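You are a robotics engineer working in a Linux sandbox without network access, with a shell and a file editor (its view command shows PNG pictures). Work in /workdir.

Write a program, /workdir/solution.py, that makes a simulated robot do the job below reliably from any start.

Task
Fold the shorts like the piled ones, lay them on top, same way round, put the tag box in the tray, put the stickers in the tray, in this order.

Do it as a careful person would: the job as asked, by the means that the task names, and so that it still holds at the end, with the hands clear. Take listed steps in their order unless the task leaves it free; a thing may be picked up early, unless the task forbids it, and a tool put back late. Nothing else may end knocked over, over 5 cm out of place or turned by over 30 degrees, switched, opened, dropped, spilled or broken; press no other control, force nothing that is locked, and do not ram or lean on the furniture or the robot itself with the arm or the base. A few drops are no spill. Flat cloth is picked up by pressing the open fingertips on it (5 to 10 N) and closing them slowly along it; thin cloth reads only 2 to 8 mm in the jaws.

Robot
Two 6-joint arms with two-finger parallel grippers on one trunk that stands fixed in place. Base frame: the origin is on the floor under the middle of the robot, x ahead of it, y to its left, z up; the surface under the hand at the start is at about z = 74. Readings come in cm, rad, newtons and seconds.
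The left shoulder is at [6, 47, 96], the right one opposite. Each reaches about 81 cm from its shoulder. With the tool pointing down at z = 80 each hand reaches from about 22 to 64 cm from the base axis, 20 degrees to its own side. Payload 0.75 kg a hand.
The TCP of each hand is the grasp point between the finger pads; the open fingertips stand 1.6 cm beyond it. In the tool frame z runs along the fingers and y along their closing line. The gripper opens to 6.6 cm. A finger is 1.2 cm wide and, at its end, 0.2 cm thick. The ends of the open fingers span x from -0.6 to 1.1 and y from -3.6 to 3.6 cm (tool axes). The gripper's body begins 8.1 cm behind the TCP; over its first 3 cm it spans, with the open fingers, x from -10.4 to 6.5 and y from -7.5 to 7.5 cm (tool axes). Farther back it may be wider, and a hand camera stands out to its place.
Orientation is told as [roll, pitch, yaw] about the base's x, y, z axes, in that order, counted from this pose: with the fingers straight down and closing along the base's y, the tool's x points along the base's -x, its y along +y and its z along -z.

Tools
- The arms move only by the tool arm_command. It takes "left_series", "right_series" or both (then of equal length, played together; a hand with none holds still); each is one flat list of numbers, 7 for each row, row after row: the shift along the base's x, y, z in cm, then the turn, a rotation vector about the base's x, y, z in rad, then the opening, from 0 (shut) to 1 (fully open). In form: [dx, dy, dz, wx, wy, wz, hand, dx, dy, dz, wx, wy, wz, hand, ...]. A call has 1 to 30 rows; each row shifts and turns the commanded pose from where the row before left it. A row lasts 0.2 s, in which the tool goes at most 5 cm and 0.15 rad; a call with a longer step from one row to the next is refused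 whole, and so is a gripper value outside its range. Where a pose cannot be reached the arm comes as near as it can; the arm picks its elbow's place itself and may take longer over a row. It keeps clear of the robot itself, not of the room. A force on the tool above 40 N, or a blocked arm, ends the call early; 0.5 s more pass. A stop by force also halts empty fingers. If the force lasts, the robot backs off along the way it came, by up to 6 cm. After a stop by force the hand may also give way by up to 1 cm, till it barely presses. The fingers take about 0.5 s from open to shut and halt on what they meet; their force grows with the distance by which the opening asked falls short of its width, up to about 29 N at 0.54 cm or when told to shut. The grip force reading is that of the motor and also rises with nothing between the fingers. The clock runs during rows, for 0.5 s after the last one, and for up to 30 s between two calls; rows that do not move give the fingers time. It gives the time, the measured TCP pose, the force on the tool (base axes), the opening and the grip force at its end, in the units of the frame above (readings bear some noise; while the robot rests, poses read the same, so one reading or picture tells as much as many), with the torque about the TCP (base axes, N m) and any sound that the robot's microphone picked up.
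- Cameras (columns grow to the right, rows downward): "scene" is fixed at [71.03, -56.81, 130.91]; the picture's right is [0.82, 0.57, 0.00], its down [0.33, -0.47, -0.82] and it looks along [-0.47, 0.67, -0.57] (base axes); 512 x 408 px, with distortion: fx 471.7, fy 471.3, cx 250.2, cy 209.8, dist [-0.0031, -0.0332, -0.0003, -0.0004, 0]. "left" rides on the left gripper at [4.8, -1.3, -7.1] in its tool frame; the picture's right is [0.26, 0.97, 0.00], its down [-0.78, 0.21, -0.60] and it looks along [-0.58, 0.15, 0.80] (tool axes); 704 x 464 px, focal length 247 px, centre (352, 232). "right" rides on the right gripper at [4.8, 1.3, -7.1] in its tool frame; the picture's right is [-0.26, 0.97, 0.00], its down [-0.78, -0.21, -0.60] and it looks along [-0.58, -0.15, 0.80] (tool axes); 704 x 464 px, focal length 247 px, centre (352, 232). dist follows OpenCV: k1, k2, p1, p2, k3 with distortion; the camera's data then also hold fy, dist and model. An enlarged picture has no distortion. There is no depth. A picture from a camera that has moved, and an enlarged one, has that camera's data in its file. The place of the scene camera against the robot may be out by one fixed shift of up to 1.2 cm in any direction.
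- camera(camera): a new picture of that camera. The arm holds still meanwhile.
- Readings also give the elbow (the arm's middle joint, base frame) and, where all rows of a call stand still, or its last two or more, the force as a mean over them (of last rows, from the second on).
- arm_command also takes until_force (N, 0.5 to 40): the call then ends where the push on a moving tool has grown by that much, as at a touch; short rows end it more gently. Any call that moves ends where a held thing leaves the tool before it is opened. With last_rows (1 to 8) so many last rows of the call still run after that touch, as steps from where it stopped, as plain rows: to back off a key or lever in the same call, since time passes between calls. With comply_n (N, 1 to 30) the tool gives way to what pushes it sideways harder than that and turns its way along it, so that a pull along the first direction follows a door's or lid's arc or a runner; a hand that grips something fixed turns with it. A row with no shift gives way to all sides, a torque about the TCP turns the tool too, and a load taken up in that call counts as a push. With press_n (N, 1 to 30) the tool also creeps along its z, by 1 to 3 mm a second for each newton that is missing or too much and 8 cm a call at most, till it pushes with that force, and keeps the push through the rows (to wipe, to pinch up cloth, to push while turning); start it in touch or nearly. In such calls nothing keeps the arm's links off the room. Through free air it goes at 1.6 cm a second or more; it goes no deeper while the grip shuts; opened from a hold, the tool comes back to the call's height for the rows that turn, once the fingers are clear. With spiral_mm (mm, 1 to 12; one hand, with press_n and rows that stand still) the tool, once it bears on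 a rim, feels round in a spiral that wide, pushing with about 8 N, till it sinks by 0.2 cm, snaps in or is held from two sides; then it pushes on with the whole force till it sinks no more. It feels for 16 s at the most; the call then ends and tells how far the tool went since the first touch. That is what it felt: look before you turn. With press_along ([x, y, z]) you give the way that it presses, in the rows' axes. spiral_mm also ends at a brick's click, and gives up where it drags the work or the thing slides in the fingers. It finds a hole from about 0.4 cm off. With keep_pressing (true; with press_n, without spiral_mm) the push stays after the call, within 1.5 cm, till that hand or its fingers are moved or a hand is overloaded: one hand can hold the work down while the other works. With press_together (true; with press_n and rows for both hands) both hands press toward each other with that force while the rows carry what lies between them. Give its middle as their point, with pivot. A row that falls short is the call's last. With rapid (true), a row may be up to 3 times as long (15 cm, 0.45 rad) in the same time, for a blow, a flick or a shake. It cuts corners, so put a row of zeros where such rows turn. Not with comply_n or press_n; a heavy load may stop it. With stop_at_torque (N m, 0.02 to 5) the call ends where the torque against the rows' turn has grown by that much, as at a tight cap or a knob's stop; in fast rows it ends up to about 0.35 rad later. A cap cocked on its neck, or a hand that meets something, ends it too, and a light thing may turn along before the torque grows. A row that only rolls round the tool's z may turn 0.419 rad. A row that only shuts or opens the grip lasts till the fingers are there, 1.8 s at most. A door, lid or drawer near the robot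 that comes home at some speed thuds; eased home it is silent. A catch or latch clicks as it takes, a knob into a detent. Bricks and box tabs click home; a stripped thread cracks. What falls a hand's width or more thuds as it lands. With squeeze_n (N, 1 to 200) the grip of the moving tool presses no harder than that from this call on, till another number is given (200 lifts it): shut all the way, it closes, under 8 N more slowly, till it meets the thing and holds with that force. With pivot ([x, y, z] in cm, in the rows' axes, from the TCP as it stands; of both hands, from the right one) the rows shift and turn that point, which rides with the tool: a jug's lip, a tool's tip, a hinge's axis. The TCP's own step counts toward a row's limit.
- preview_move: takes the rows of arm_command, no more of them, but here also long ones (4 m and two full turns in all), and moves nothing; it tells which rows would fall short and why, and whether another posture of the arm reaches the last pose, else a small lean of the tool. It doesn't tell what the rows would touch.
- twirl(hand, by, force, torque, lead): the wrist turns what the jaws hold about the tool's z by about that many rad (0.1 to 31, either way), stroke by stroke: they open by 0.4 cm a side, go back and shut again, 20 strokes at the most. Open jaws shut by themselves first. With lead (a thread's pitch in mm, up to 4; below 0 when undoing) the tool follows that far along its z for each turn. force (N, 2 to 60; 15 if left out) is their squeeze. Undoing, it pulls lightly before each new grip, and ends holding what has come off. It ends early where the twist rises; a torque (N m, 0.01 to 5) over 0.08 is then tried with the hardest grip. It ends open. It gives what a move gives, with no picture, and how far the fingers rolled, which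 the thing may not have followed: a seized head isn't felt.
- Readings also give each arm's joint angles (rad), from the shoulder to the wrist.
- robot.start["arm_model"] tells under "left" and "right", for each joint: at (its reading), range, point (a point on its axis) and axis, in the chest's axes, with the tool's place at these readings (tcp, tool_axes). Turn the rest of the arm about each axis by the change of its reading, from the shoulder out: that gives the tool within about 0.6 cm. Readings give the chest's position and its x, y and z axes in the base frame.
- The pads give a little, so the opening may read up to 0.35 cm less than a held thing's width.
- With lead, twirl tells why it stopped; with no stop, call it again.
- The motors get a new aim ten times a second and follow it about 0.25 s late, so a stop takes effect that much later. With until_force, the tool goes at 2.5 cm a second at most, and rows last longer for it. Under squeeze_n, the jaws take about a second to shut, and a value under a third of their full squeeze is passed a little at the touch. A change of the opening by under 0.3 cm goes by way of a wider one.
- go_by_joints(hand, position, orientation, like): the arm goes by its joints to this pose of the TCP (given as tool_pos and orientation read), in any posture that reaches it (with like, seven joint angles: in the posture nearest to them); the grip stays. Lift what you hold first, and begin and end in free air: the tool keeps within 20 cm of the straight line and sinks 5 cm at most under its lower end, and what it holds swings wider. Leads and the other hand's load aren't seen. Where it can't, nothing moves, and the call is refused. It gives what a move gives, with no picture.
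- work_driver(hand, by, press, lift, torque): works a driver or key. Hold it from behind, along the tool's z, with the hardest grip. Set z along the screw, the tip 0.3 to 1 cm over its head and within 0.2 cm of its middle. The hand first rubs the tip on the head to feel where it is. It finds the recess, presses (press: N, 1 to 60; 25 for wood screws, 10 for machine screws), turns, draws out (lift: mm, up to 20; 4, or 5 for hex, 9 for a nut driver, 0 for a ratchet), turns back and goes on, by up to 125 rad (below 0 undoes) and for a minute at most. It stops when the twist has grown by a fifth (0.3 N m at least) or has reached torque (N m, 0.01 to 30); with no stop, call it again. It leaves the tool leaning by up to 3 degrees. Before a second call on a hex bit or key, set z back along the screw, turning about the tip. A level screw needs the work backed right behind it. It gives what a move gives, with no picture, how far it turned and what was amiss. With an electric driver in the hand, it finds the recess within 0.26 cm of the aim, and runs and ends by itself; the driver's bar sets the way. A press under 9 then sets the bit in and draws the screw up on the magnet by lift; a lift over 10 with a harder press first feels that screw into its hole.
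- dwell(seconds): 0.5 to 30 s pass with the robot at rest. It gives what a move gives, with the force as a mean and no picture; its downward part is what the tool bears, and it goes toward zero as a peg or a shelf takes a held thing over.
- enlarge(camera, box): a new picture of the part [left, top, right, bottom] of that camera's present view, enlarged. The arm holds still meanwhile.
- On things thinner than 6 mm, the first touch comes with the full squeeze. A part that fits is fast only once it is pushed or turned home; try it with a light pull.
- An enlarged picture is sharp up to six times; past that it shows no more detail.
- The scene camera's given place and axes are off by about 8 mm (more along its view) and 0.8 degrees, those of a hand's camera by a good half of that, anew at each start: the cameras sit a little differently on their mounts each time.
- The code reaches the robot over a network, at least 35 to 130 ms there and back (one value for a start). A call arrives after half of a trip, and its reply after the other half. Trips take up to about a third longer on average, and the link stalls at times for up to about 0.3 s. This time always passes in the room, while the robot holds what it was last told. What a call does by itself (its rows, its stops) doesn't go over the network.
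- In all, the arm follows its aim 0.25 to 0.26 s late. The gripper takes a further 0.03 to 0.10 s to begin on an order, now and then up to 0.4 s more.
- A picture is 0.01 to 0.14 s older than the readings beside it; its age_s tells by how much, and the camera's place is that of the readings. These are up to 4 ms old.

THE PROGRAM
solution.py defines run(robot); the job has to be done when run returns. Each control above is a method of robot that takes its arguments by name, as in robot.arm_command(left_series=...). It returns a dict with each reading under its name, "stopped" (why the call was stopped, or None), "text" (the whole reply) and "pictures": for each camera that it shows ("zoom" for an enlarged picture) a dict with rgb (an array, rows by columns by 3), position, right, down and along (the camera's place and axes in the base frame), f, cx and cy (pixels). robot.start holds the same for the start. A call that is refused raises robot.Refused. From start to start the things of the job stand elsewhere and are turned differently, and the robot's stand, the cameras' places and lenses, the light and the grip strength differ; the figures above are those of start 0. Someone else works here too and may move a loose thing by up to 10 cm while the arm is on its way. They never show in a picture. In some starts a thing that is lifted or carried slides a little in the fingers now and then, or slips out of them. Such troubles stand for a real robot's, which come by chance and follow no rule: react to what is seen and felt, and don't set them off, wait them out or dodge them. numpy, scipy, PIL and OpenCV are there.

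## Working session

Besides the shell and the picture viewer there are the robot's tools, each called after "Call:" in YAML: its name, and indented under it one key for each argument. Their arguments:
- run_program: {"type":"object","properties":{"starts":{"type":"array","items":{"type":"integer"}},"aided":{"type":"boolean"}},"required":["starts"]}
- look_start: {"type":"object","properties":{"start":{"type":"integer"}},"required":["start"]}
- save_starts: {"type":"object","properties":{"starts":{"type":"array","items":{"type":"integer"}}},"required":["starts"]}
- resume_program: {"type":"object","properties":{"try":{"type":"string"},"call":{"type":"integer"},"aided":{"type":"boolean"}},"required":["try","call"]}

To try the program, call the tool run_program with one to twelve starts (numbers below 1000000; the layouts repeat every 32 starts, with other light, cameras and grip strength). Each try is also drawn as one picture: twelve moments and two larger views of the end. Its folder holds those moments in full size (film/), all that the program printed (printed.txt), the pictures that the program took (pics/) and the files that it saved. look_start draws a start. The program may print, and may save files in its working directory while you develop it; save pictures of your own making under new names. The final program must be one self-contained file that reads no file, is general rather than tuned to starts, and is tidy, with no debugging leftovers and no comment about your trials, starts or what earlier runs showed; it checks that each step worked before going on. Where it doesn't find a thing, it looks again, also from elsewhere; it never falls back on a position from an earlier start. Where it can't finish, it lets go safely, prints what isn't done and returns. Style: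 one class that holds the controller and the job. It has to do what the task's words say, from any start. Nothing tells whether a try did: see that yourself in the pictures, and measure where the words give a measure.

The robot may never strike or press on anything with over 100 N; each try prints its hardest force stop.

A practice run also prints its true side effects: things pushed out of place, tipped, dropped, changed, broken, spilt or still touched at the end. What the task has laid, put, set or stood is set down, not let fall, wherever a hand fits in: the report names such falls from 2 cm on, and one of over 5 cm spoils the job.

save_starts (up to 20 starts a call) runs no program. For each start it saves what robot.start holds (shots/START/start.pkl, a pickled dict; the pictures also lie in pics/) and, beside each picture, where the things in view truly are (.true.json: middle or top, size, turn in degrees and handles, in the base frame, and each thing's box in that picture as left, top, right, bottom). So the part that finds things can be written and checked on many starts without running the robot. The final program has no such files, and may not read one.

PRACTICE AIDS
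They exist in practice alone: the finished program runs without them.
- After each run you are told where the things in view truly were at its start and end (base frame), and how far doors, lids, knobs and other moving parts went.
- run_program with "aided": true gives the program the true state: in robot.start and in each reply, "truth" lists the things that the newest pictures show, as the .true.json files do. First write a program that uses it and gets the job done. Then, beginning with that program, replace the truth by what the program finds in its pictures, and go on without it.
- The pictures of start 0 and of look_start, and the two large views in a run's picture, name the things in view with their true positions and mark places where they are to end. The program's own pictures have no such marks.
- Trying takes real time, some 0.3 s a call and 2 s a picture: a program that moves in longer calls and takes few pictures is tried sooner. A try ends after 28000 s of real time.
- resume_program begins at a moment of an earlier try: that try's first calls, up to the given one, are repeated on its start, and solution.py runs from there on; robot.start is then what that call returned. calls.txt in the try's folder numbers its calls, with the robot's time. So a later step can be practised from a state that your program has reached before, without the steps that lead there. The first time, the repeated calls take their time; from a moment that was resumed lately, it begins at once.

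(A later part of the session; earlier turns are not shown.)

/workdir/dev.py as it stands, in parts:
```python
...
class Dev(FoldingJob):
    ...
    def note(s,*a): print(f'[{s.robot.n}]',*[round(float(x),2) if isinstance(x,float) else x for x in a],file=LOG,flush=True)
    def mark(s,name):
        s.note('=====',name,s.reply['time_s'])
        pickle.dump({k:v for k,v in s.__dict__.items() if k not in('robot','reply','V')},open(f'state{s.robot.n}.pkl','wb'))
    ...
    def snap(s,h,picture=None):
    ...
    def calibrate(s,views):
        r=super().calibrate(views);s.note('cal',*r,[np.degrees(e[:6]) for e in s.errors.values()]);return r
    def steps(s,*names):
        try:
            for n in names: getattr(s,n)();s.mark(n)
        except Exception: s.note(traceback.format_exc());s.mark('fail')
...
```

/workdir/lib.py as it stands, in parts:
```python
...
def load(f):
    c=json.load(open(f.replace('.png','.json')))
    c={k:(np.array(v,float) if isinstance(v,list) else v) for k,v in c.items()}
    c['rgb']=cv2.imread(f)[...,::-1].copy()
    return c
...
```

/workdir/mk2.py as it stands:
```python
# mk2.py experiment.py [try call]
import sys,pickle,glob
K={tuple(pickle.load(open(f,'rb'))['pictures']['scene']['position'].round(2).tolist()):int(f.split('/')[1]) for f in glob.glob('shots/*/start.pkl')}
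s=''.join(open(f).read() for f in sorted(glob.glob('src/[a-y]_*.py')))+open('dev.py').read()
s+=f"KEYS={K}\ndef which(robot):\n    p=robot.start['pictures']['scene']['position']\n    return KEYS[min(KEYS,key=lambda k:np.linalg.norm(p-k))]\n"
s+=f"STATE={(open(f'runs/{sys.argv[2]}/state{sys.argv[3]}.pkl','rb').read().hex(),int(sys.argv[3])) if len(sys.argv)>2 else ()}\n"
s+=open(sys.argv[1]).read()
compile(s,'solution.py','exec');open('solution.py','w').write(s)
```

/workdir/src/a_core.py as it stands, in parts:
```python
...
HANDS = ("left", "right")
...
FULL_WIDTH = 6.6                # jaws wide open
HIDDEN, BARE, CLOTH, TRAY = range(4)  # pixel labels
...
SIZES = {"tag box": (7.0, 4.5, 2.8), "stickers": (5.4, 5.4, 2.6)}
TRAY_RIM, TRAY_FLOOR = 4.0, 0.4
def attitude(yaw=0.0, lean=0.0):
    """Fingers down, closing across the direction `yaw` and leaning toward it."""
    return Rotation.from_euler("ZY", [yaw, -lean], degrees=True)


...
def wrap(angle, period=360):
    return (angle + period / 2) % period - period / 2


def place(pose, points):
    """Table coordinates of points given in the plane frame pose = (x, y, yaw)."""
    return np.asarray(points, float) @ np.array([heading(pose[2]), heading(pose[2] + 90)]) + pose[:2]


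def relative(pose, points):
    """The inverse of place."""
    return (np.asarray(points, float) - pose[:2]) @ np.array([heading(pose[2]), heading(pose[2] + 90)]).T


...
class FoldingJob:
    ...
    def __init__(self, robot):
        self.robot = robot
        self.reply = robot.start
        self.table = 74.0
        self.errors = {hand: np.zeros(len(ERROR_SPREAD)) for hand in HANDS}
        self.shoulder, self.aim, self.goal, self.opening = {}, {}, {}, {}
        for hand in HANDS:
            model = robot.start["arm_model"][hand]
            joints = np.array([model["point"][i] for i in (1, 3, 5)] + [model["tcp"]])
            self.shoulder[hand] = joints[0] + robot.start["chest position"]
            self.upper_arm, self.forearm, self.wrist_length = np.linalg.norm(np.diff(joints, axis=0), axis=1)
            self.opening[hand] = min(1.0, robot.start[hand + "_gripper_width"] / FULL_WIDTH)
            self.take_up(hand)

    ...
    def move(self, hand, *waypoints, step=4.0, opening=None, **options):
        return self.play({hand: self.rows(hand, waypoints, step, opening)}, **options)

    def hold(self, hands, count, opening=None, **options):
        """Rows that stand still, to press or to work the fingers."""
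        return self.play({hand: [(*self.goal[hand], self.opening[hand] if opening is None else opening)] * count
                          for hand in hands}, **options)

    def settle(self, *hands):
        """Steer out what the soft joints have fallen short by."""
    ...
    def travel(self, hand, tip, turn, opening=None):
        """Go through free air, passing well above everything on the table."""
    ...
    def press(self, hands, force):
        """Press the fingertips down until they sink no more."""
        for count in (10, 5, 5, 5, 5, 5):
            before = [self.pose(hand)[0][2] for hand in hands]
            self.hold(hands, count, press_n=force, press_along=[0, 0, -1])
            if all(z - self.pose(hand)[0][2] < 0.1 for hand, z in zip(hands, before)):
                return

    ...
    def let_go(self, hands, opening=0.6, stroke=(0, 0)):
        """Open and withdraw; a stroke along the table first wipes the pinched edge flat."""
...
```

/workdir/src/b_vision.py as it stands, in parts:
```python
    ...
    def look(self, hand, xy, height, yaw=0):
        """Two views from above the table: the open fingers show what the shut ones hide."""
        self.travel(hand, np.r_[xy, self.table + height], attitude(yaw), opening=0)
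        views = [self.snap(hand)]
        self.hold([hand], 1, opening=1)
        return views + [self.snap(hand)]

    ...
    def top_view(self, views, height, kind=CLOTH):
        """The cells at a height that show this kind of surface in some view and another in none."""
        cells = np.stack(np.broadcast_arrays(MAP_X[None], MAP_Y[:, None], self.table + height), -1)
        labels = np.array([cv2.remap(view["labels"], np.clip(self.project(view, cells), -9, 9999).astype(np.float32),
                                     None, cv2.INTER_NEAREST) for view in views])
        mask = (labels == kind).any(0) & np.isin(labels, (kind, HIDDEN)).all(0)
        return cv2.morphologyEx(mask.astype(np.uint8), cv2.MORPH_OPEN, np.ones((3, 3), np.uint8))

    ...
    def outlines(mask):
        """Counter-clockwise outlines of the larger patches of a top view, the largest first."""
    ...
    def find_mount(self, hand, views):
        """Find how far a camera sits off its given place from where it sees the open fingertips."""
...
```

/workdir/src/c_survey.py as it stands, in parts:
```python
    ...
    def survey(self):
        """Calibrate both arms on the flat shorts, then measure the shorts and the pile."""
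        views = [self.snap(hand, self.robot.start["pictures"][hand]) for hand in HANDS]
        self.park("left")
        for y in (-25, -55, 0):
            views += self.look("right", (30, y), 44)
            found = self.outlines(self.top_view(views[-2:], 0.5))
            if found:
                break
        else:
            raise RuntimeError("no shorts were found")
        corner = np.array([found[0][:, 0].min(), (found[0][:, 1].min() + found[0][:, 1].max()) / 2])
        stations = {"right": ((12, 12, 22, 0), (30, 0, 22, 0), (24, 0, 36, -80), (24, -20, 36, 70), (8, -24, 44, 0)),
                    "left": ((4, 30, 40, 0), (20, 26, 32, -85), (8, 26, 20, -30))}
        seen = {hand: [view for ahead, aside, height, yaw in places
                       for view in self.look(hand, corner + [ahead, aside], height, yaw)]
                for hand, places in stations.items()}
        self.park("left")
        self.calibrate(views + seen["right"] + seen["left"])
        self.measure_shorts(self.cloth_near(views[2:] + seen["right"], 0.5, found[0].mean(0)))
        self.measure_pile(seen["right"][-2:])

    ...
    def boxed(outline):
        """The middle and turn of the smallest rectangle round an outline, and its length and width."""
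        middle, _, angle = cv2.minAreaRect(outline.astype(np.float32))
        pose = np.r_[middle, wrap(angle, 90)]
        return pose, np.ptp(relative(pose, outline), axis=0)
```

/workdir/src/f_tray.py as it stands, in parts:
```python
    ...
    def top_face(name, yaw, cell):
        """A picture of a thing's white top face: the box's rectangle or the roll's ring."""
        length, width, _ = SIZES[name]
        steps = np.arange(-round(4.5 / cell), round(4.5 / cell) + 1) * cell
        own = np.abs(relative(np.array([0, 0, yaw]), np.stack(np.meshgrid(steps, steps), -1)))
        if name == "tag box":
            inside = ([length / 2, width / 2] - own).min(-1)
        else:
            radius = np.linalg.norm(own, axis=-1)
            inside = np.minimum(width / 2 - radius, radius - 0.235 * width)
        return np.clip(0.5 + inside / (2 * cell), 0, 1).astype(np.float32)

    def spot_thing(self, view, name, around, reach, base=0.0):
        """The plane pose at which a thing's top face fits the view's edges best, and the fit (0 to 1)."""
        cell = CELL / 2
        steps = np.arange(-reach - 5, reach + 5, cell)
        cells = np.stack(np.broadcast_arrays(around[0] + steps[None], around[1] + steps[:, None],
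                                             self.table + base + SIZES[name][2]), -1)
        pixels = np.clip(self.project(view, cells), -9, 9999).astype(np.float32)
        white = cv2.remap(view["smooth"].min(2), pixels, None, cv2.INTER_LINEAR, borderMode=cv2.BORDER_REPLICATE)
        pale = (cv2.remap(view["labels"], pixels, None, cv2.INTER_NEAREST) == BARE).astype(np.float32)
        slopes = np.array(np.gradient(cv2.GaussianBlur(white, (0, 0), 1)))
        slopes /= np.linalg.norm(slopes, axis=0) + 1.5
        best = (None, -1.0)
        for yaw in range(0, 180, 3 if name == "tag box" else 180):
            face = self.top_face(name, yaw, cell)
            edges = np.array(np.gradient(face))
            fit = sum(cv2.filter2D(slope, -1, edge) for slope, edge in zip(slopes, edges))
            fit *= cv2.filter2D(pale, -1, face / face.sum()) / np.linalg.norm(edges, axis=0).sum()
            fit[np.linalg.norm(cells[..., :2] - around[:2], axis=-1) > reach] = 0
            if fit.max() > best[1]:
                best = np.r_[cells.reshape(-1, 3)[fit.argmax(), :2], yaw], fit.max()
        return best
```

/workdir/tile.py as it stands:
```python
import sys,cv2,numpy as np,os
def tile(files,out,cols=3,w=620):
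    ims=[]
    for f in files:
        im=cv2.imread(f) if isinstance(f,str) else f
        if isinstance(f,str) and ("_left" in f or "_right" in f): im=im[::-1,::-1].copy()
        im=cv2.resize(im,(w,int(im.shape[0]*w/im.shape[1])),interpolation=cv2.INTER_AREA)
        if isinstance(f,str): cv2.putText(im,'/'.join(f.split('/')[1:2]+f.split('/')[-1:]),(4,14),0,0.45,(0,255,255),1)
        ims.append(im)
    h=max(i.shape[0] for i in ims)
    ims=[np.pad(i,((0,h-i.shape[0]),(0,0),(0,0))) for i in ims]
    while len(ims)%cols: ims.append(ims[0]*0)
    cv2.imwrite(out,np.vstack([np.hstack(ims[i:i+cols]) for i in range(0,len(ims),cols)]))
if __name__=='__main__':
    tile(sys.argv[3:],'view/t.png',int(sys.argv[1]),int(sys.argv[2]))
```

View /workdir/view/t.png

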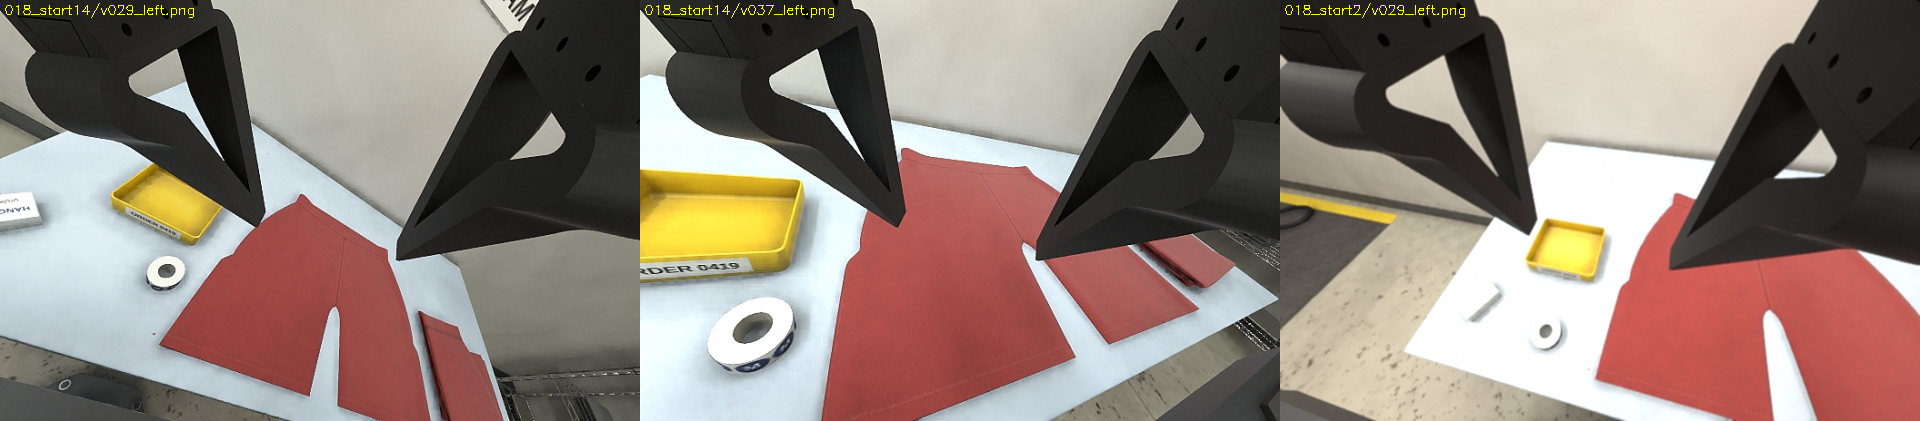

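```bash
cd /workdir && python3 - <<'EOF'
s=open('src/f_tray.py').read()
s=s.replace('''        best = (None, -1.0)
''','''        ink = cv2.morphologyEx(white, cv2.MORPH_BLACKHAT, np.ones((13, 13), np.uint8))
        ink = np.clip(ink / 10 - 0.5, 0, 1) * cv2.erode(cv2.dilate(pale, np.ones((7, 7))), np.ones((15, 15)))
        best = (None, -1.0)
''').replace('''            fit[np.linalg''','''            if name == "tag box":
                label = cv2.erode(face, np.ones((11, 11)))
                fit *= np.minimum(cv2.filter2D(ink, -1, label / label.sum()) / 0.08, 1)
            fit[np.linalg''').replace('3 if name == "tag box"','4 if name == "tag box"')
s+='''    def find_tray(self):
        """Find the tray from afar, then measure its rim from two sides."""
        beside = place(self.first_lie, [12, self.hem_width + 12])
        for shift in ((0, 0), (0, 18), (15, 0), (0, -18)):
            views = self.look("left", beside + shift, 28)
            found = [line for line in self.outlines(self.top_view(views, TRAY_RIM, TRAY))
                     if self.boxed(line)[1].max() < 25]
            if found:
                centre = found[0].mean(0)
                views += self.look("left", centre + [3, 4], 20, -70)
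                for line in self.outlines(self.top_view(views, TRAY_RIM, TRAY)):
                    if np.linalg.norm(line.mean(0) - centre) < 3:
                        self.tray, self.tray_size = self.boxed(line)
                        self.note("tray", self.tray, self.tray_size)
                        return
        raise RuntimeError("the tray was not found")

    def base_at(self, point):
        """The height of what a thing stands on at a place."""
        return TRAY_FLOOR if (np.abs(relative(self.tray, point[:2])) < self.tray_size / 2).all() else 0.0

    def find_thing(self, name):
        best = (None, 0.0)
        for ahead, aside, height, yaw in ((-17, 4, 30, 0), (-10, 20, 24, -60), (-17, -6, 20, 0), (-17, 14, 20, 0),
                                          (0, 12, 26, 0), (-3, -8, 26, -30)):
            for view in self.look("left", self.tray[:2] + [ahead, aside], height, yaw):
                best = max(best, self.spot_thing(view, name, self.tray[:2] + [-8, 2], 30), key=lambda found: found[1])
            self.note("seen", name, *best)
            if best[1] > 0.7:
                break
        if best[1] < 0.45:
            raise RuntimeError(f"the {name} was not found")
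        return best[0]

    def grip_yaw(self, name, pose, others):
        """Across the box; round the roll, where the fingers have the most room."""
        if name == "tag box":
            return wrap(pose[2] + 20, 180) - 20

        def room(yaw):
            fingers = place(np.r_[pose[:2], yaw], [[0, -4], [0, 4]])
            gaps = [np.linalg.norm(np.maximum(np.abs(relative(other, fingers)) - np.array(size[:2]) / 2, 0), axis=1)
                    for other, size in others]
            return min(np.min(gaps), 3) - abs(yaw) / 200

        return max(range(-90, 90, 10), key=room)

    def pick(self, name):
        """Centre the open fingers over the thing by sight, then grip it; False if that failed."""
        pose = self.find_thing(name)
        _, width, height = SIZES[name]
        base = self.base_at(pose)
        yaw = self.grip_yaw(name, pose, [(self.tray, self.tray_size)])
        self.travel("left", np.r_[pose[:2], self.table + 8], attitude(yaw), opening=1)
        for _ in range(4):
            self.settle("left")
            seen, fit = self.spot_thing(self.snap("left"), name, pose, 4, base)
            self.note("close", name, seen, fit)
            if fit < 0.4:
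                return False
            moved, pose = np.linalg.norm(seen[:2] - pose[:2]), seen
            if name == "tag box":
                yaw += wrap(pose[2] - yaw, 180)
            self.move("left", (np.r_[pose[:2], self.table + 6], attitude(yaw)), step=2)
            if moved < 0.3:
                break
        for level in (height + 1, 0.9):
            self.move("left", (np.r_[pose[:2], self.table + base + level], attitude(yaw)), step=1)
            self.settle("left")
        self.hold(["left"], 7, opening=0, squeeze_n=18)
        return self.holds(name)

    def holds(self, name):
        return abs(self.width("left") - SIZES[name][1]) < 0.6

    def set_in_tray(self, name):
        """Carry the held thing just over the rim and stand it on the tray's floor; False if it slipped."""
        aside, yaw = (-2.7, 0) if name == "tag box" else (3.7, -90)
        start, turn = self.goal["left"]
        end, end_turn = place(self.tray, [0, aside]), attitude(self.tray[2] + yaw)
        level = self.table + TRAY_RIM + 2.7
        for tip, attitude_there in ((np.r_[start[:2], level], turn), (np.r_[end, level], end_turn),
                                    (np.r_[end, self.table + 2.4], end_turn)):
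            arrived = self.move("left", (tip, attitude_there), step=2)
            if not (arrived and self.holds(name)):
                return False
            self.settle("left")
        self.press(["left"], 2)
        return self.holds(name)

    def put_in_tray(self, name):
        for _ in range(4):
            self.find_tray()
            done = self.pick(name) and self.set_in_tray(name)
            spot = self.pose("left")[0]
            self.let_go(["left"], min(1, (SIZES[name][1] + 1.1) / FULL_WIDTH))
            if done:
                pose, fit = self.spot_thing(self.snap("left"), name, spot, 3, TRAY_FLOOR)
                self.note("placed", name, pose, fit)
                if fit > 0.5 and self.base_at(pose):
                    return
        raise RuntimeError(f"the {name} could not be put in the tray")

'''
open('src/f_tray.py','w').write(s)
s=open('src/c_survey.py').read()
s=s.replace('''        self.calibrate(views''','''        for hand in HANDS:
            self.find_mount(hand, seen[hand])
        self.calibrate(views''');open('src/c_survey.py','w').write(s)
s=open('dev.py').read()
s=s.replace("for n in names: getattr(s,n)();s.mark(n)","for n in names: (getattr(s,n)() if isinstance(n,str) else getattr(s,n[0])(*n[1:]));s.mark(n)")
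s+='''    def find_mount(s,h,views):
        r=super().find_mount(h,views);s.note('mount',h,s.errors[h][12:].round(2).tolist(),r);return r
'''
open('dev.py','w').write(s)
EOF
cat > x6.py <<'EOF'
def run(robot):
    j=Dev(robot);j.P={}
    j.steps('survey',('put_in_tray','tag box'),('put_in_tray','stickers'))
EOF
python3 mk2.py x6.py; python3 - <<'EOF'
import json,glob,numpy as np
for k in range(32):
    T={}
    for f in glob.glob(f'/workdir/shots/{k}/pics/*.true.json'):
        d=json.load(open(f));d=d if isinstance(d,list) else d.get('things',d)
        for t in d: T[t['name']]=t
    try: print(k,T['tag box']['centre'][:2],T['tag box']['yaw'],T['stickers']['centre'][:2],T['tray']['centre'][:2],end=' | ')
    except Exception as e: print(k,'?',end=' | ')
EOF
```

```text
0 [33.8, 28.2] 61.0 [29.5, 12.9] [48.0, 21.0] | 1 [31.6, 14.6] 27.0 [40.9, 11.5] [53.0, 16.0] | 2 [37.5, 40.2] -27.0 [34.8, 24.2] [53.0, 26.0] | 3 [27.0, 23.7] -5.0 [26.7, 16.0] [48.0, 21.0] | 4 [35.8, 30.0] 65.0 [33.1, 20.3] [48.0, 21.0] | 5 [28.6, 15.2] -117.0 [33.8, 27.6] [48.0, 21.0] | 6 [28.0, 17.7] -173.0 [27.2, 8.2] [48.0, 16.0] | 7 [32.1, 35.7] -62.0 [34.9, 18.6] [48.0, 21.0] | 8 [28.0, 23.1] 15.0 [24.3, 9.8] [43.0, 11.0] | 9 [35.6, 18.3] -152.0 [25.6, 19.9] [48.0, 26.0] | 10 [39.6, 23.3] 172.0 [35.1, 5.8] [48.0, 11.0] | 11 [35.8, 35.1] 178.0 [32.1, 22.2] [48.0, 21.0] | 12 [37.1, 26.2] 78.0 [30.8, 8.0] [48.0, 11.0] | 13 [25.2, 8.7] 3.0 [34.9, 13.4] [48.0, 16.0] | 14 [33.0, 21.7] 142.0 [34.6, -0.9] [48.0, 6.0] | 15 [33.7, 9.7] 105.0 [32.0, -1.5] [48.0, 6.0] | 16 [38.2, 24.6] -177.0 [23.7, 16.9] [43.0, 11.0] | 17 [32.5, 17.0] -133.0 [35.4, 4.8] [48.0, 11.0] | 18 [34.5, 8.0] -19.0 [44.7, 31.4] [48.0, 16.0] | 19 [41.7, 30.0] 110.0 [39.2, 14.9] [53.0, 16.0] | 20 [32.9, 35.0] -180.0 [35.0, 15.1] [48.0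, 21.0] | 21 [28.6, 39.3] -65.0 [26.4, 25.8] [48.0, 26.0] | 22 [27.6, 18.5] -67.0 [28.9, 4.6] [43.0, 11.0] | 23 [37.6, 37.5] -171.0 [35.3, 24.2] [53.0, 26.0] | 24 [40.0, 27.9] -122.0 [34.1, 1.9] [48.0, 11.0] | 25 [38.6, 24.1] 49.0 [38.6, 11.6] [53.0, 16.0] | 26 [34.4, 12.5] 113.0 [32.5, 2.0] [48.0, 6.0] | 27 [36.9, 28.3] -2.0 [33.1, 15.6] [53.0, 21.0] | 28 [23.8, 18.0] -86.0 [27.6, 40.4] [43.0, 26.0] | 29 [41.4, 32.0] 22.0 [38.7, 13.0] [53.0, 16.0] | 30 [41.7, 21.8] 177.0 [34.7, 0.8] [48.0, 6.0] | 31 [32.7, 23.2] -11.0 [33.3, 13.8] [48.0, 16.0] | 
```

Call:
run_program:
  starts: [28,16,13,3,2,18,14,21,1,30]
  aided: true

```text
start 28: the program ran to its end; ended at 178 s after 128 calls; force stops 0; side effects: none; picture: runs/023_start28/film.png
truly, at the start (base frame, cm): red shorts middle [43.8, -18.0, 74.3], its own corners (two of the hem, then the upper outer ends) [[20.0, 13.7, 74.6], [20.0, -49.7, 74.6], [68.0, -37.8, 74.7], [67.9, 1.5, 75.0]], the middle of its top edge [68.0, -18.0, 74.2], 100% lying open; tag box middle [23.8, 18.0, 75.4], turned -86.0 degrees; order tray top [43.0, 26.0, 74.4], turned -90.0 degrees; stickers middle [27.6, 40.4, 75.3], turned 147.0 degrees; tray middle [43.0, 26.0, 76.0], turned -90.0 degrees
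truly, at the end (base frame, cm): red shorts middle [43.8, -18.0, 74.3], its own corners (two of the hem, then the upper outer ends) [[20.0, 13.7, 74.6], [20.0, -49.7, 74.6], [68.0, -37.8, 74.7], [67.9, 1.5, 75.0]], the middle of its top edge [68.0, -18.0, 74.2], 100% lying open; tag box middle [23.8, 18.0, 75.4], turned -86.0 degrees; order tray top [43.0, 26.0, 74.4], turned -90.0 degrees; stickers middle [27.6, 40.4, 75.3], turned 147.0 degrees; tray middle [43.0, 26.0, 76.0], turned -90.0 degrees; folded red shorts middle [37.6, -66.6, 76.4], turned -90.0 degrees; folded red shorts middle [36.8, -67.8, 74.8], turned -93.0 degrees

start 16: the program ran to its end; ended at 226 s after 175 calls; force stops 0; side effects: none; picture: runs/023_start16/film.png
truly, at the start (base frame, cm): red shorts middle [43.8, -33.0, 74.3], its own corners (two of the hem, then the upper outer ends) [[20.0, -1.3, 74.6], [20.0, -64.7, 74.6], [68.0, -52.8, 74.7], [67.9, -13.5, 75.1]], the middle of its top edge [68.0, -33.0, 74.2], 100% lying open; tag box middle [38.2, 24.6, 75.4], turned -177.0 degrees; order tray top [43.0, 11.0, 74.4], turned -90.0 degrees; stickers middle [23.7, 16.9, 75.3], turned 84.0 degrees; tray middle [43.0, 11.0, 76.0], turned -90.0 degrees
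truly, at the end (base frame, cm): red shorts middle [43.8, -33.0, 74.3], its own corners (two of the hem, then the upper outer ends) [[20.0, -1.3, 74.6], [20.0, -64.7, 74.6], [68.0, -52.8, 74.7], [67.9, -13.5, 75.1]], the middle of its top edge [68.0, -33.0, 74.2], 100% lying open; tag box middle [42.3, 8.1, 75.8], turned 178.0 degrees; order tray top [43.0, 11.0, 74.4], turned -90.0 degrees; stickers middle [42.8, 14.3, 75.7], turned -43.0 degrees; tray middle [43.0, 11.0, 76.0], turned -90.0 degrees; folded red shorts middle [35.6, -82.4, 76.4], turned -96.0 degrees; folded red shorts middle [34.9, -82.9, 74.8], turned -99.0 degrees

start 13: the program ran to its end; ended at 147 s after 114 calls; force stops 0; side effects: none; picture: runs/023_start13/film.png
truly, at the start (base frame, cm): red shorts middle [48.8, -28.0, 74.3], its own corners (two of the hem, then the upper outer ends) [[25.0, 3.7, 74.6], [25.0, -59.7, 74.6], [73.0, -47.8, 74.7], [72.9, -8.5, 75.1]], the middle of its top edge [73.0, -28.0, 74.2], 100% lying open; tag box middle [25.2, 8.7, 75.4], turned 3.0 degrees; order tray top [48.0, 16.0, 74.4], turned -90.0 degrees; stickers middle [34.9, 13.4, 75.3], turned 163.0 degrees; tray middle [48.0, 16.0, 76.0], turned -90.0 degrees
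truly, at the end (base frame, cm): red shorts middle [48.8, -28.0, 74.3], its own corners (two of the hem, then the upper outer ends) [[25.0, 3.7, 74.6], [25.0, -59.7, 74.6], [73.0, -47.8, 74.7], [72.9, -8.5, 75.1]], the middle of its top edge [73.0, -28.0, 74.2], 100% lying open; tag box middle [47.8, 13.1, 75.8], turned 1.0 degrees; order tray top [48.0, 16.0, 74.4], turned -90.0 degrees; stickers middle [48.0, 19.8, 75.7], turned 74.0 degrees; tray middle [48.0, 16.0, 76.0], turned -90.0 degrees; folded red shorts middle [38.6, -79.6, 76.4], turned -89.0 degrees; folded red shorts middle [37.8, -81.0, 74.8], turned -92.0 degrees

start 3: the program ran to its end; ended at 181 s after 133 calls; force stops 0; side effects: none; picture: runs/023_start3/film.png
truly, at the start (base frame, cm): red shorts middle [48.8, -23.0, 74.3], its own corners (two of the hem, then the upper outer ends) [[25.0, 8.7, 74.6], [25.0, -54.7, 74.6], [73.0, -42.8, 74.7], [72.9, -3.5, 75.1]], the middle of its top edge [73.0, -23.0, 74.2], 100% lying open; tag box middle [27.0, 23.7, 75.4], turned -5.0 degrees; order tray top [48.0, 21.0, 74.4], turned -90.0 degrees; stickers middle [26.7, 16.0, 75.3], turned -93.0 degrees; tray middle [48.0, 21.0, 76.0], turned -90.0 degrees
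truly, at the end (base frame, cm): red shorts middle [48.8, -23.0, 74.3], its own corners (two of the hem, then the upper outer ends) [[25.0, 8.7, 74.6], [25.0, -54.7, 74.6], [73.0, -42.8, 74.7], [72.9, -3.5, 75.1]], the middle of its top edge [73.0, -23.0, 74.2], 100% lying open; tag box middle [47.8, 18.0, 75.8], turned 1.0 degrees; order tray top [48.0, 21.0, 74.4], turned -90.0 degrees; stickers middle [47.7, 24.6, 75.7], turned 177.0 degrees; tray middle [48.0, 21.0, 76.0], turned -90.0 degrees; folded red shorts middle [40.8, -72.2, 76.4], turned -92.0 degrees; folded red shorts middle [40.0, -73.3, 74.8], turned -94.0 degrees

start 2: the program ran to its end; ended at 163 s after 122 calls; force stops 0; side effects: none; picture: runs/023_start2/film.png
truly, at the start (base frame, cm): red shorts middle [53.8, -18.0, 74.3], its own corners (two of the hem, then the upper outer ends) [[30.0, 13.7, 74.6], [30.0, -49.7, 74.6], [78.0, -37.8, 74.7], [77.9, 1.5, 75.1]], the middle of its top edge [78.0, -18.0, 74.2], 100% lying open; tag box middle [37.5, 40.2, 75.4], turned -27.0 degrees; order tray top [53.0, 26.0, 74.4], turned -90.0 degrees; stickers middle [34.8, 24.2, 75.3], turned 170.0 degrees; tray middle [53.0, 26.0, 76.0], turned -90.0 degrees
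truly, at the end (base frame, cm): red shorts middle [53.8, -18.0, 74.3], its own corners (two of the hem, then the upper outer ends) [[30.0, 13.7, 74.6], [30.0, -49.7, 74.6], [78.0, -37.8, 74.7], [77.9, 1.5, 75.1]], the middle of its top edge [78.0, -18.0, 74.2], 100% lying open; tag box middle [53.0, 23.0, 75.8], turned 0.0 degrees; order tray top [53.0, 26.0, 74.4], turned -90.0 degrees; stickers middle [52.9, 29.7, 75.7], turned 80.0 degrees; tray middle [53.0, 26.0, 76.0], turned -90.0 degrees; folded red shorts middle [44.0, -67.0, 76.4], turned -90.0 degrees; folded red shorts middle [43.2, -68.3, 74.8], turned -92.0 degrees

start 18: the program ran to its end; ended at 144 s after 116 calls; force stops 0; side effects: none; picture: runs/023_start18/film.png
truly, at the start (base frame, cm): red shorts middle [48.8, -28.0, 74.3], its own corners (two of the hem, then the upper outer ends) [[25.0, 3.7, 74.6], [25.0, -59.7, 74.6], [73.0, -47.8, 74.7], [72.9, -8.5, 75.1]], the middle of its top edge [73.0, -28.0, 74.2], 100% lying open; tag box middle [34.5, 8.0, 75.4], turned -19.0 degrees; order tray top [48.0, 16.0, 74.4], turned -90.0 degrees; stickers middle [44.7, 31.4, 75.3], turned -64.0 degrees; tray middle [48.0, 16.0, 76.0], turned -90.0 degrees
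truly, at the end (base frame, cm): red shorts middle [48.8, -28.0, 74.3], its own corners (two of the hem, then the upper outer ends) [[25.0, 3.7, 74.6], [25.0, -59.7, 74.6], [73.0, -47.8, 74.7], [72.9, -8.5, 75.1]], the middle of its top edge [73.0, -28.0, 74.2], 100% lying open; tag box middle [48.4, 13.4, 75.8], turned 1.0 degrees; order tray top [48.0, 16.0, 74.4], turned -90.0 degrees; stickers middle [48.0, 19.6, 75.7], turned -154.0 degrees; tray middle [48.0, 16.0, 76.0], turned -90.0 degrees; folded red shorts middle [39.5, -77.3, 76.4], turned -90.0 degrees; folded red shorts middle [38.7, -78.6, 74.8], turned -92.0 degrees

start 14: the program ran to its end; ended at 217 s after 172 calls; force stops 0; side effects: none; picture: runs/023_start14/film.png
truly, at the start (base frame, cm): red shorts middle [48.8, -38.0, 74.3], its own corners (two of the hem, then the upper outer ends) [[25.0, -6.3, 74.6], [25.0, -69.7, 74.6], [73.0, -57.8, 74.7], [72.9, -18.5, 75.1]], the middle of its top edge [73.0, -38.0, 74.2], 100% lying open; tag box middle [33.0, 21.7, 75.4], turned 142.0 degrees; order tray top [48.0, 6.0, 74.4], turned -90.0 degrees; stickers middle [34.6, -0.9, 75.3], turned 122.0 degrees; tray middle [48.0, 6.0, 76.0], turned -90.0 degrees
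truly, at the end (base frame, cm): red shorts middle [48.8, -38.0, 74.3], its own corners (two of the hem, then the upper outer ends) [[25.0, -6.3, 74.6], [25.0, -69.7, 74.6], [73.0, -57.8, 74.7], [72.9, -18.5, 75.1]], the middle of its top edge [73.0, -38.0, 74.2], 100% lying open; tag box middle [48.3, 3.3, 75.8], turned 180.0 degrees; order tray top [48.0, 6.0, 74.4], turned -90.0 degrees; stickers middle [34.3, 1.5, 75.3], turned 128.0 degrees; tray middle [48.0, 6.0, 76.0], turned -90.0 degrees; folded red shorts middle [42.7, -87.4, 76.4], turned -82.0 degrees; folded red shorts middle [42.3, -88.3, 74.8], turned -85.0 degrees

start 21: the program ran to its end; ended at 129 s after 106 calls; force stops 0; side effects: none; picture: runs/023_start21/film.png
truly, at the start (base frame, cm): red shorts middle [48.8, -18.0, 74.3], its own corners (two of the hem, then the upper outer ends) [[25.0, 13.7, 74.6], [25.0, -49.7, 74.6], [73.0, -37.8, 74.7], [72.9, 1.5, 75.1]], the middle of its top edge [73.0, -18.0, 74.2], 100% lying open; tag box middle [28.6, 39.3, 75.4], turned -65.0 degrees; order tray top [48.0, 26.0, 74.4], turned -90.0 degrees; stickers middle [26.4, 25.8, 75.3], turned -14.0 degrees; tray middle [48.0, 26.0, 76.0], turned -90.0 degrees
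truly, at the end (base frame, cm): red shorts middle [48.8, -18.0, 74.3], its own corners (two of the hem, then the upper outer ends) [[25.0, 13.7, 74.6], [25.0, -49.7, 74.6], [73.0, -37.8, 74.7], [72.9, 1.5, 75.1]], the middle of its top edge [73.0, -18.0, 74.2], 100% lying open; tag box middle [47.9, 23.0, 75.8], turned 0.0 degrees; order tray top [48.0, 26.0, 74.4], turned -90.0 degrees; stickers middle [48.0, 29.8, 75.7], turned -105.0 degrees; tray middle [48.0, 26.0, 76.0], turned -90.0 degrees; folded red shorts middle [43.4, -67.3, 76.4], turned -83.0 degrees; folded red shorts middle [42.9, -68.3, 74.8], turned -86.0 degrees

start 1: the program ran to its end; ended at 180 s after 138 calls; force stops 0; side effects: none; picture: runs/023_start1/film.png
truly, at the start (base frame, cm): red shorts middle [53.8, -28.0, 74.3], its own corners (two of the hem, then the upper outer ends) [[30.0, 3.7, 74.6], [30.0, -59.7, 74.6], [78.0, -47.8, 74.7], [77.9, -8.5, 75.1]], the middle of its top edge [78.0, -28.0, 74.2], 100% lying open; tag box middle [31.6, 14.6, 75.4], turned 27.0 degrees; order tray top [53.0, 16.0, 74.4], turned -90.0 degrees; stickers middle [40.9, 11.5, 75.3], turned 91.0 degrees; tray middle [53.0, 16.0, 76.0], turned -90.0 degrees
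truly, at the end (base frame, cm): red shorts middle [53.8, -28.0, 74.3], its own corners (two of the hem, then the upper outer ends) [[30.0, 3.7, 74.6], [30.0, -59.7, 74.6], [78.0, -47.8, 74.7], [77.9, -8.5, 75.1]], the middle of its top edge [78.0, -28.0, 74.2], 100% lying open; tag box middle [53.5, 13.4, 75.8], turned -1.0 degrees; order tray top [53.0, 16.0, 74.4], turned -90.0 degrees; stickers middle [53.1, 19.7, 75.7], turned 1.0 degrees; tray middle [53.0, 16.0, 76.0], turned -90.0 degrees; folded red shorts middle [52.1, -78.7, 76.4], turned -90.0 degrees; folded red shorts middle [51.3, -80.0, 74.8], turned -93.0 degrees

start 30: the program ran to its end; ended at 189 s after 142 calls; force stops 0; side effects: none; picture: runs/023_start30/film.png
truly, at the start (base frame, cm): red shorts middle [48.8, -38.0, 74.3], its own corners (two of the hem, then the upper outer ends) [[25.0, -6.3, 74.6], [25.0, -69.7, 74.6], [73.0, -57.8, 74.7], [72.9, -18.5, 75.1]], the middle of its top edge [73.0, -38.0, 74.2], 100% lying open; tag box middle [41.7, 21.8, 75.4], turned 177.0 degrees; order tray top [48.0, 6.0, 74.4], turned -90.0 degrees; stickers middle [34.7, 0.8, 75.3], turned 110.0 degrees; tray middle [48.0, 6.0, 76.0], turned -90.0 degrees
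truly, at the end (base frame, cm): red shorts middle [48.8, -38.0, 74.3], its own corners (two of the hem, then the upper outer ends) [[25.0, -6.3, 74.6], [25.0, -69.7, 74.6], [73.0, -57.8, 74.7], [72.9, -18.5, 75.1]], the middle of its top edge [73.0, -38.0, 74.2], 100% lying open; tag box middle [49.2, 3.8, 75.8], turned -179.0 degrees; order tray top [48.0, 6.0, 74.4], turned -90.0 degrees; stickers middle [47.8, 9.2, 75.7], turned 24.0 degrees; tray middle [48.0, 6.0, 76.0], turned -90.0 degrees; folded red shorts middle [42.5, -87.8, 76.4], turned -86.0 degrees; folded red shorts middle [41.9, -89.0, 74.8], turned -89.0 degrees
```

```bash
cd /workdir; grep -h mount runs/023*/log.txt | python3 -c "
import sys,re,numpy as np
L=[(l.split()[2],eval(re.search(r'(\[[^\]]*,[^\]]*\])',l).group(1))) for l in sys.stdin]
for h in('left','right'): M=np.array([m for a,m in L if a==h]);print(h,M.mean(0).round(2),M.std(0).round(2))"; for k in 28 14 16 3 1 30; do echo "--- $k"; grep -vE '  \. | T |mount|shorts|\] tray|File|for n in|\^|raise|Traceback' runs/023_start$k/log.txt | cut -c1-170 | sed 's/  */ /g' | tr '\n' ';' | sed 's/tag box/B/g;s/stickers/S/g'; echo; grep -E 'w [2-5]\.' runs/023_start$k/log.txt | sed -E 's/^(\[[0-9]+\]).* w ([0-9.]+).*/\1\2/' | tr '\n' ' '; echo; done
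```

```text
left [-0.2  -0.2   0.45] [0.86 0.46 1.11]
right [0.41 0.11 0.09] [0.26 0.24 0.42]
--- 28
[38] cal 0.07 43307 [array([ 0.6, -0. , -0.5, -1.7, 1.3, -0.1]), array([-0.3, 0.3, 0.2, -1.3, 1.2, -0.8])];[46] ===== survey 52.3;[58] seen B [23.8 17.6 92. ] 0.902935;[61] close B [23.9 17.4 96. ] 0.88711673;[65] STOP None left hand out of reach, approached as far as the arm can: row 1 (row 1: the arm would meet the robot's body; short by 1.0 cm and 0.0 rad);[80] seen B [23.8 17.6 96. ] 0.9053308;[82] close B [23.9 17.5 96. ] 0.8775468;[85] STOP None left hand out of reach, approached as far as the arm can: row 1 (row 1: the arm would meet the robot's body; short by 0.7 cm and 0.0 rad);[100] seen B [23.8 17.6 92. ] 0.907185;[102] close B [23.9 17.4 96. ] 0.89151955;[105] STOP None left hand out of reach, approached as far as the arm can: row 1 (row 1: the arm would meet the robot's body; short by 0.7 cm and 0.0 rad);[120] seen B [23.8 17.6 96. ] 0.9067362;[122] close B [23.9 17.4 96. ] 0.8733382;[124] STOP None left hand out of reach, approached as far as the arm can: row 3 (row 3: the arm would meet the robot's body; short by 0.7 cm and 0.0 rad);[125] STOP None left hand out of reach, approached as far as the arm can: row 1 (row 1: the arm would meet the robot's body; short by 0.8 cm and 0.0 rad);RuntimeError: the B could not be put in the tray;;[128] ===== fail 178.1;
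[67]5.57 [68]5.57 [86]2.09 [87]5.59 [88]5.59 [107]5.54 [108]5.54 [127]5.6 [128]5.6 
--- 14
[38] cal 0.08 39235 [array([-0.2, 1.4, 0.1, -0.3, -2.9, 0.3]), array([ 1.8, 0.1, -0.4, -2.3, -2.8, 1.3])];[46] ===== survey 56.2;[58] seen B [ 34. 21. 144.] 0.9101078;[61] close B [ 33.7 21.2 144. ] 0.83541495;[63] close B [ 33.5 21.2 144. ] 0.79796386;[81] placed B [48.7 2.4 0. ] 0.92163914;[81] ===== ('put_in_tray', 'B') 105.4;[93] seen S [36. -1.9 0. ] 0.9214031;[95] close S [34.9 -1.8 0. ] 0.89668214;[99] close S [34.9 -1.9 0. ] 0.8714721;[118] seen S [36. -0.6 0. ] 0.9222209;[120] close S [34.9 -0.6 0. ] 0.88946694;[122] close S [34.9 -0.6 0. ] 0.8619152;[140] seen S [35.8 -0.1 0. ] 0.9240981;[142] close S [34.8 -0.2 0. ] 0.8882343;[144] close S [34.8 -0.1 0. ] 0.8667148;[162] seen S [35.6 0.4 0. ] 0.9233645;[164] close S [34.6 0.4 0. ] 0.88487077;[166] close S [34.5 0.4 0. ] 0.87185735;RuntimeError: the S could not be put in the tray;;[172] ===== fail 217.2;
[67]4.37 [68]4.37 [69]4.37 [70]4.37 [71]4.37 [72]4.37 [73]4.37 [74]4.37 [75]4.37 [76]4.37 [77]4.37 [78]4.37 [79]5.59 [80]5.59 
--- 16
[38] cal 0.08 44524 [array([-0.5, -0. , -0.3, 1.2, -1.9, -0.9]), array([-0.8, 0.4, -0.1, 1.3, 0.7, 4.2])];[46] ===== survey 57.9;[58] seen B [38.6 24.3 4. ] 0.86919796;[62] close B [38.9 24.6 4. ] 0.81537;[64] close B [39. 24.6 4. ] 0.45491156;[80] placed B [ 42.9 8. 176. ] 0.92807865;[80] ===== ('put_in_tray', 'B') 106.5;[92] seen S [24. 16.8 0. ] 0.9053692;[95] close S [24.4 16.9 0. ] 0.6955882;[97] close S [24.5 17. 0. ] 0.3251166;[111] seen S [24. 16.7 0. ] 0.90471643;[113] close S [24.4 16.9 0. ] 0.679067;[115] close S [24.5 17. 0. ] 0.2835735;[129] seen S [24.1 16.8 0. ] 0.89772195;[131] close S [24.4 16.9 0. ] 0.72176236;[138] STOP stopped in row 9 (left hand): the held thing left the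 tool; the commanded pose is now the measured one stopped in row 9 (left hand): the held thing left the to;[152] seen S [28.9 16.3 0. ] 0.89734906;[155] close S [29.2 16.4 0. ] 0.7972932;[157] close S [29.2 16.4 0. ] 0.46190324;[175] placed S [43.1 13.9 0. ] 0.947286;[175] ===== ('put_in_tray', 'S') 225.8;
[69]4.38 [70]4.38 [71]4.38 [72]4.38 [73]4.38 [74]4.38 [75]4.38 [76]4.38 [77]4.38 [78]5.59 [79]5.59 [135]5.26 [136]5.26 [137]5.26 [161]5.15 [162]5.15 [163]5.15 [164]5.15 [165]5.15 [166]5.15 [167]5.15 [168]5.15 [169]5.15 [170]5.15 [171]5.15 [172]5.15 
--- 3
[38] cal 0.07 47080 [array([ 0.2, -0.6, 0.1, -0.2, -0.7, 1.2]), array([-0.4, 0.1, -0.1, 1.5, -1.2, 1. ])];[46] ===== survey 56.7;[58] seen B [ 27.2 23.8 176. ] 0.9157427;[62] close B [ 27.5 23.8 176. ] 0.8383909;[68] STOP stopped in row 3 (left hand): the held thing left the tool; the commanded pose is now the measured one stopped in row 3 (left hand): the held thing left the too;[82] seen B [ 26.6 23.8 172. ] 0.9143987;[84] close B [ 26.9 23.8 172. ] 0.8178368;[99] placed B [48.4 18. 0. ] 0.91584843;[99] ===== ('put_in_tray', 'B') 139.7;[111] seen S [27. 16. 0.] 0.92851603;[114] close S [27.4 16. 0. ] 0.85855997;[116] close S [27.4 16. 0. ] 0.762974;[133] placed S [48. 24.5 0. ] 0.9334366;[133] ===== ('put_in_tray', 'S') 181.3;
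[67]4.37 [69]5.58 [70]5.58 [89]4.4 [90]4.4 [91]4.4 [92]4.4 [93]4.4 [94]4.4 [95]4.4 [96]4.4 [97]5.58 [98]5.58 [120]5.3 [121]5.3 [122]5.3 [123]5.3 [124]5.3 [125]5.3 [126]5.3 [127]5.3 [128]5.3 [129]5.3 [130]5.3 
--- 1
[38] cal 0.07 42940 [array([-1.7, 0.7, 0.5, 4.8, -0.3, -0.4]), array([ 1.5, 0.1, 0.5, -4.1, -0.4, 0.8])];[46] ===== survey 57.8;[58] seen B [31.1 14.9 28. ] 0.7660657;[61] close B [31. 15. 28.] 0.8450124;[81] placed B [53.1 13.6 0. ] 0.92476535;[81] ===== ('put_in_tray', 'B') 107.7;[93] seen S [40.5 11.7 0. ] 0.92227435;[98] close S [40.5 11.9 0. ] 0.862476;[117] seen S [35.4 12.6 0. ] 0.9210791;[119] close S [35.2 12.9 0. ] 0.8429615;[138] placed S [53. 19.7 0. ] 0.9330355;[138] ===== ('put_in_tray', 'S') 180.1;
[67]4.37 [68]4.37 [69]4.37 [70]4.37 [71]4.37 [72]4.37 [73]4.37 [74]4.37 [75]4.37 [76]4.37 [77]4.37 [78]4.37 [79]5.57 [80]5.57 [124]5.29 [125]5.29 [126]5.29 [127]5.29 [128]5.29 [129]5.29 [130]5.29 [131]5.29 [132]5.29 [133]5.29 [134]5.29 [135]5.29 
--- 30
[38] cal 0.08 36246 [array([ 0.1, 0.2, 0.1, -2.5, -0.4, -0.9]), array([1.2, 0.4, 0.1, 1.2, 0. , 2.9])];[46] ===== survey 59.5;[58] seen B [41.5 22.1 0. ] 0.8744962;[62] close B [ 41. 21.1 176. ] 0.79508257;[65] close B [ 40.9 21.2 176. ] 0.7255747;[83] seen B [32.5 25.5 0. ] 0.8882937;[85] close B [32.3 24.9 0. ] 0.81987095;[87] close B [32.2 24.9 0. ] 0.6880666;[103] placed B [48. 3. 0.] 0.91855925;[103] ===== ('put_in_tray', 'B') 143.3;[115] seen S [34.6 0.4 0. ] 0.90261394;[120] close S [33.6 -0. 0. ] 0.82593244;[124] close S [33.4 -0. 0. ] 0.7876864;[142] placed S [47.5 9.6 0. ] 0.92076576;[142] ===== ('put_in_tray', 'S') 188.7;
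[70]5.61 [71]5.61 [91]4.38 [92]4.38 [93]4.38 [94]4.38 [95]4.38 [96]4.38 [97]4.38 [98]4.38 [99]4.38 [100]4.38 [101]5.59 [102]5.59 [128]4.95 [129]4.95 [130]4.95 [131]4.95 [132]4.95 [133]4.95 [134]4.95 [135]4.95 [136]4.95 [137]4.95 [138]4.95 [139]4.95 
```

```bash
cd /workdir && grep mount runs/023*/log.txt | cut -c6- | sed 's/.log.txt:.38. mount//' | paste - - ; R=runs/023_start14; python3 tile.py 4 470 $R/v099_left.png runs/023_start16/v097_left.png runs/023_start2/$(ls runs/023_start2 | grep left.png | sed -n 15p) runs/023_start28/film/07*; sed -n '/^\[99\]/,/^\[106\]/p' $R/log.txt | cut -c1-130
```

```text
023_start1 left [-0.24, 0.15, 0.44] [-0.8  3.2  1.  -3.5]	023_start1 right [0.24, 0.03, 0.43] [ 0.1  0.8 -0.1 -0.7]
023_start13 left [0.62, 0.09, -0.08] [-0.   0.4  0.  -0.4]	023_start13 right [0.15, -0.25, 0.63] [-0.1  0.1  0.1  0. ]
023_start14 left [-1.74, -1.07, 2.84] [-2.2  2.9  2.3 -3.1]	023_start14 right [0.89, -0.25, -0.18] [-0.1 -0.7  0.   0.7]
023_start16 left [0.21, -0.01, -0.83] [ 0.3 -0.8 -0.4  0.9]	023_start16 right [0.09, 0.02, 0.78] [-0.1  0.3  0.1 -0.2]
023_start18 left [0.06, -0.24, -0.72] [ 1.1 -4.2 -1.2  4.6]	023_start18 right [0.44, 0.31, -0.57] [ 0.4  0.9 -0.3 -0.8]
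023_start2 left [-0.06, -0.0, 0.48] [ 0.1 -0.9 -0.1  1. ]	023_start2 right [0.08, -0.09, 0.12] [ 0.   0.2 -0.  -0.1]
023_start21 left [0.83, -0.15, -0.14] [-0.1  0.8  0.1 -0.8]	023_start21 right [0.33, 0.26, 0.33] [-0.   0.1  0.1  0. ]
023_start28 left [-0.01, 0.38, -0.01] [ 0.1 -0.3 -0.   0.3]	023_start28 right [0.59, 0.51, -0.16] [ 0.2  0.5 -0.1 -0.4]
023_start3 left [0.22, -0.14, 0.4] [-0.2  0.6  0.2 -0.6]	023_start3 right [0.66, 0.31, -0.28] [ 0.  -0.4  0.   0.4]
023_start30 left [-1.89, -1.03, 2.13] [  1.9 -14.3  -2.2  15.3]	023_start30 right [0.62, 0.2, -0.19] [ 0.1 -0.1 -0.   0.2]
[99] close stickers [34.9 -1.9  0. ] 0.8714721
[100]   . l tip [34.9 -2.  80.3] goal [34.9 -1.9 80. ] F [-6.6, 11.2, -0.6] w 6.59  
[101]   . l tip [35.  -2.3 78.3] goal [34.9 -1.9 77.6] F [0.8, 0.3, 2.5] w 6.59  
[102]   . l tip [34.8 -2.1 77.7] goal [34.9 -1.9 77.6] F [1.5, -2.4, 3.3] w 6.59  
[103]   . l tip [34.7 -2.  75. ] goal [34.9 -1.9 74.9] F [1.3, -1.7, 2.8] w 6.59  
[104]   . l tip [34.7 -2.  74.8] goal [34.9 -1.9 74.9] F [1.1, -1.0, 4.6] w 0.0  
[105]   . l tip [34.6 -2.  74.9] goal [34.9 -1.9 74.9] F [-4.5, 8.8, -0.8] w 6.51  
[106]   . l tip [34.5 -1.7 82.8] goal [34.9 -1.9 84.9] F [0.8, -0.7, -4.6] w 6.51  
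```

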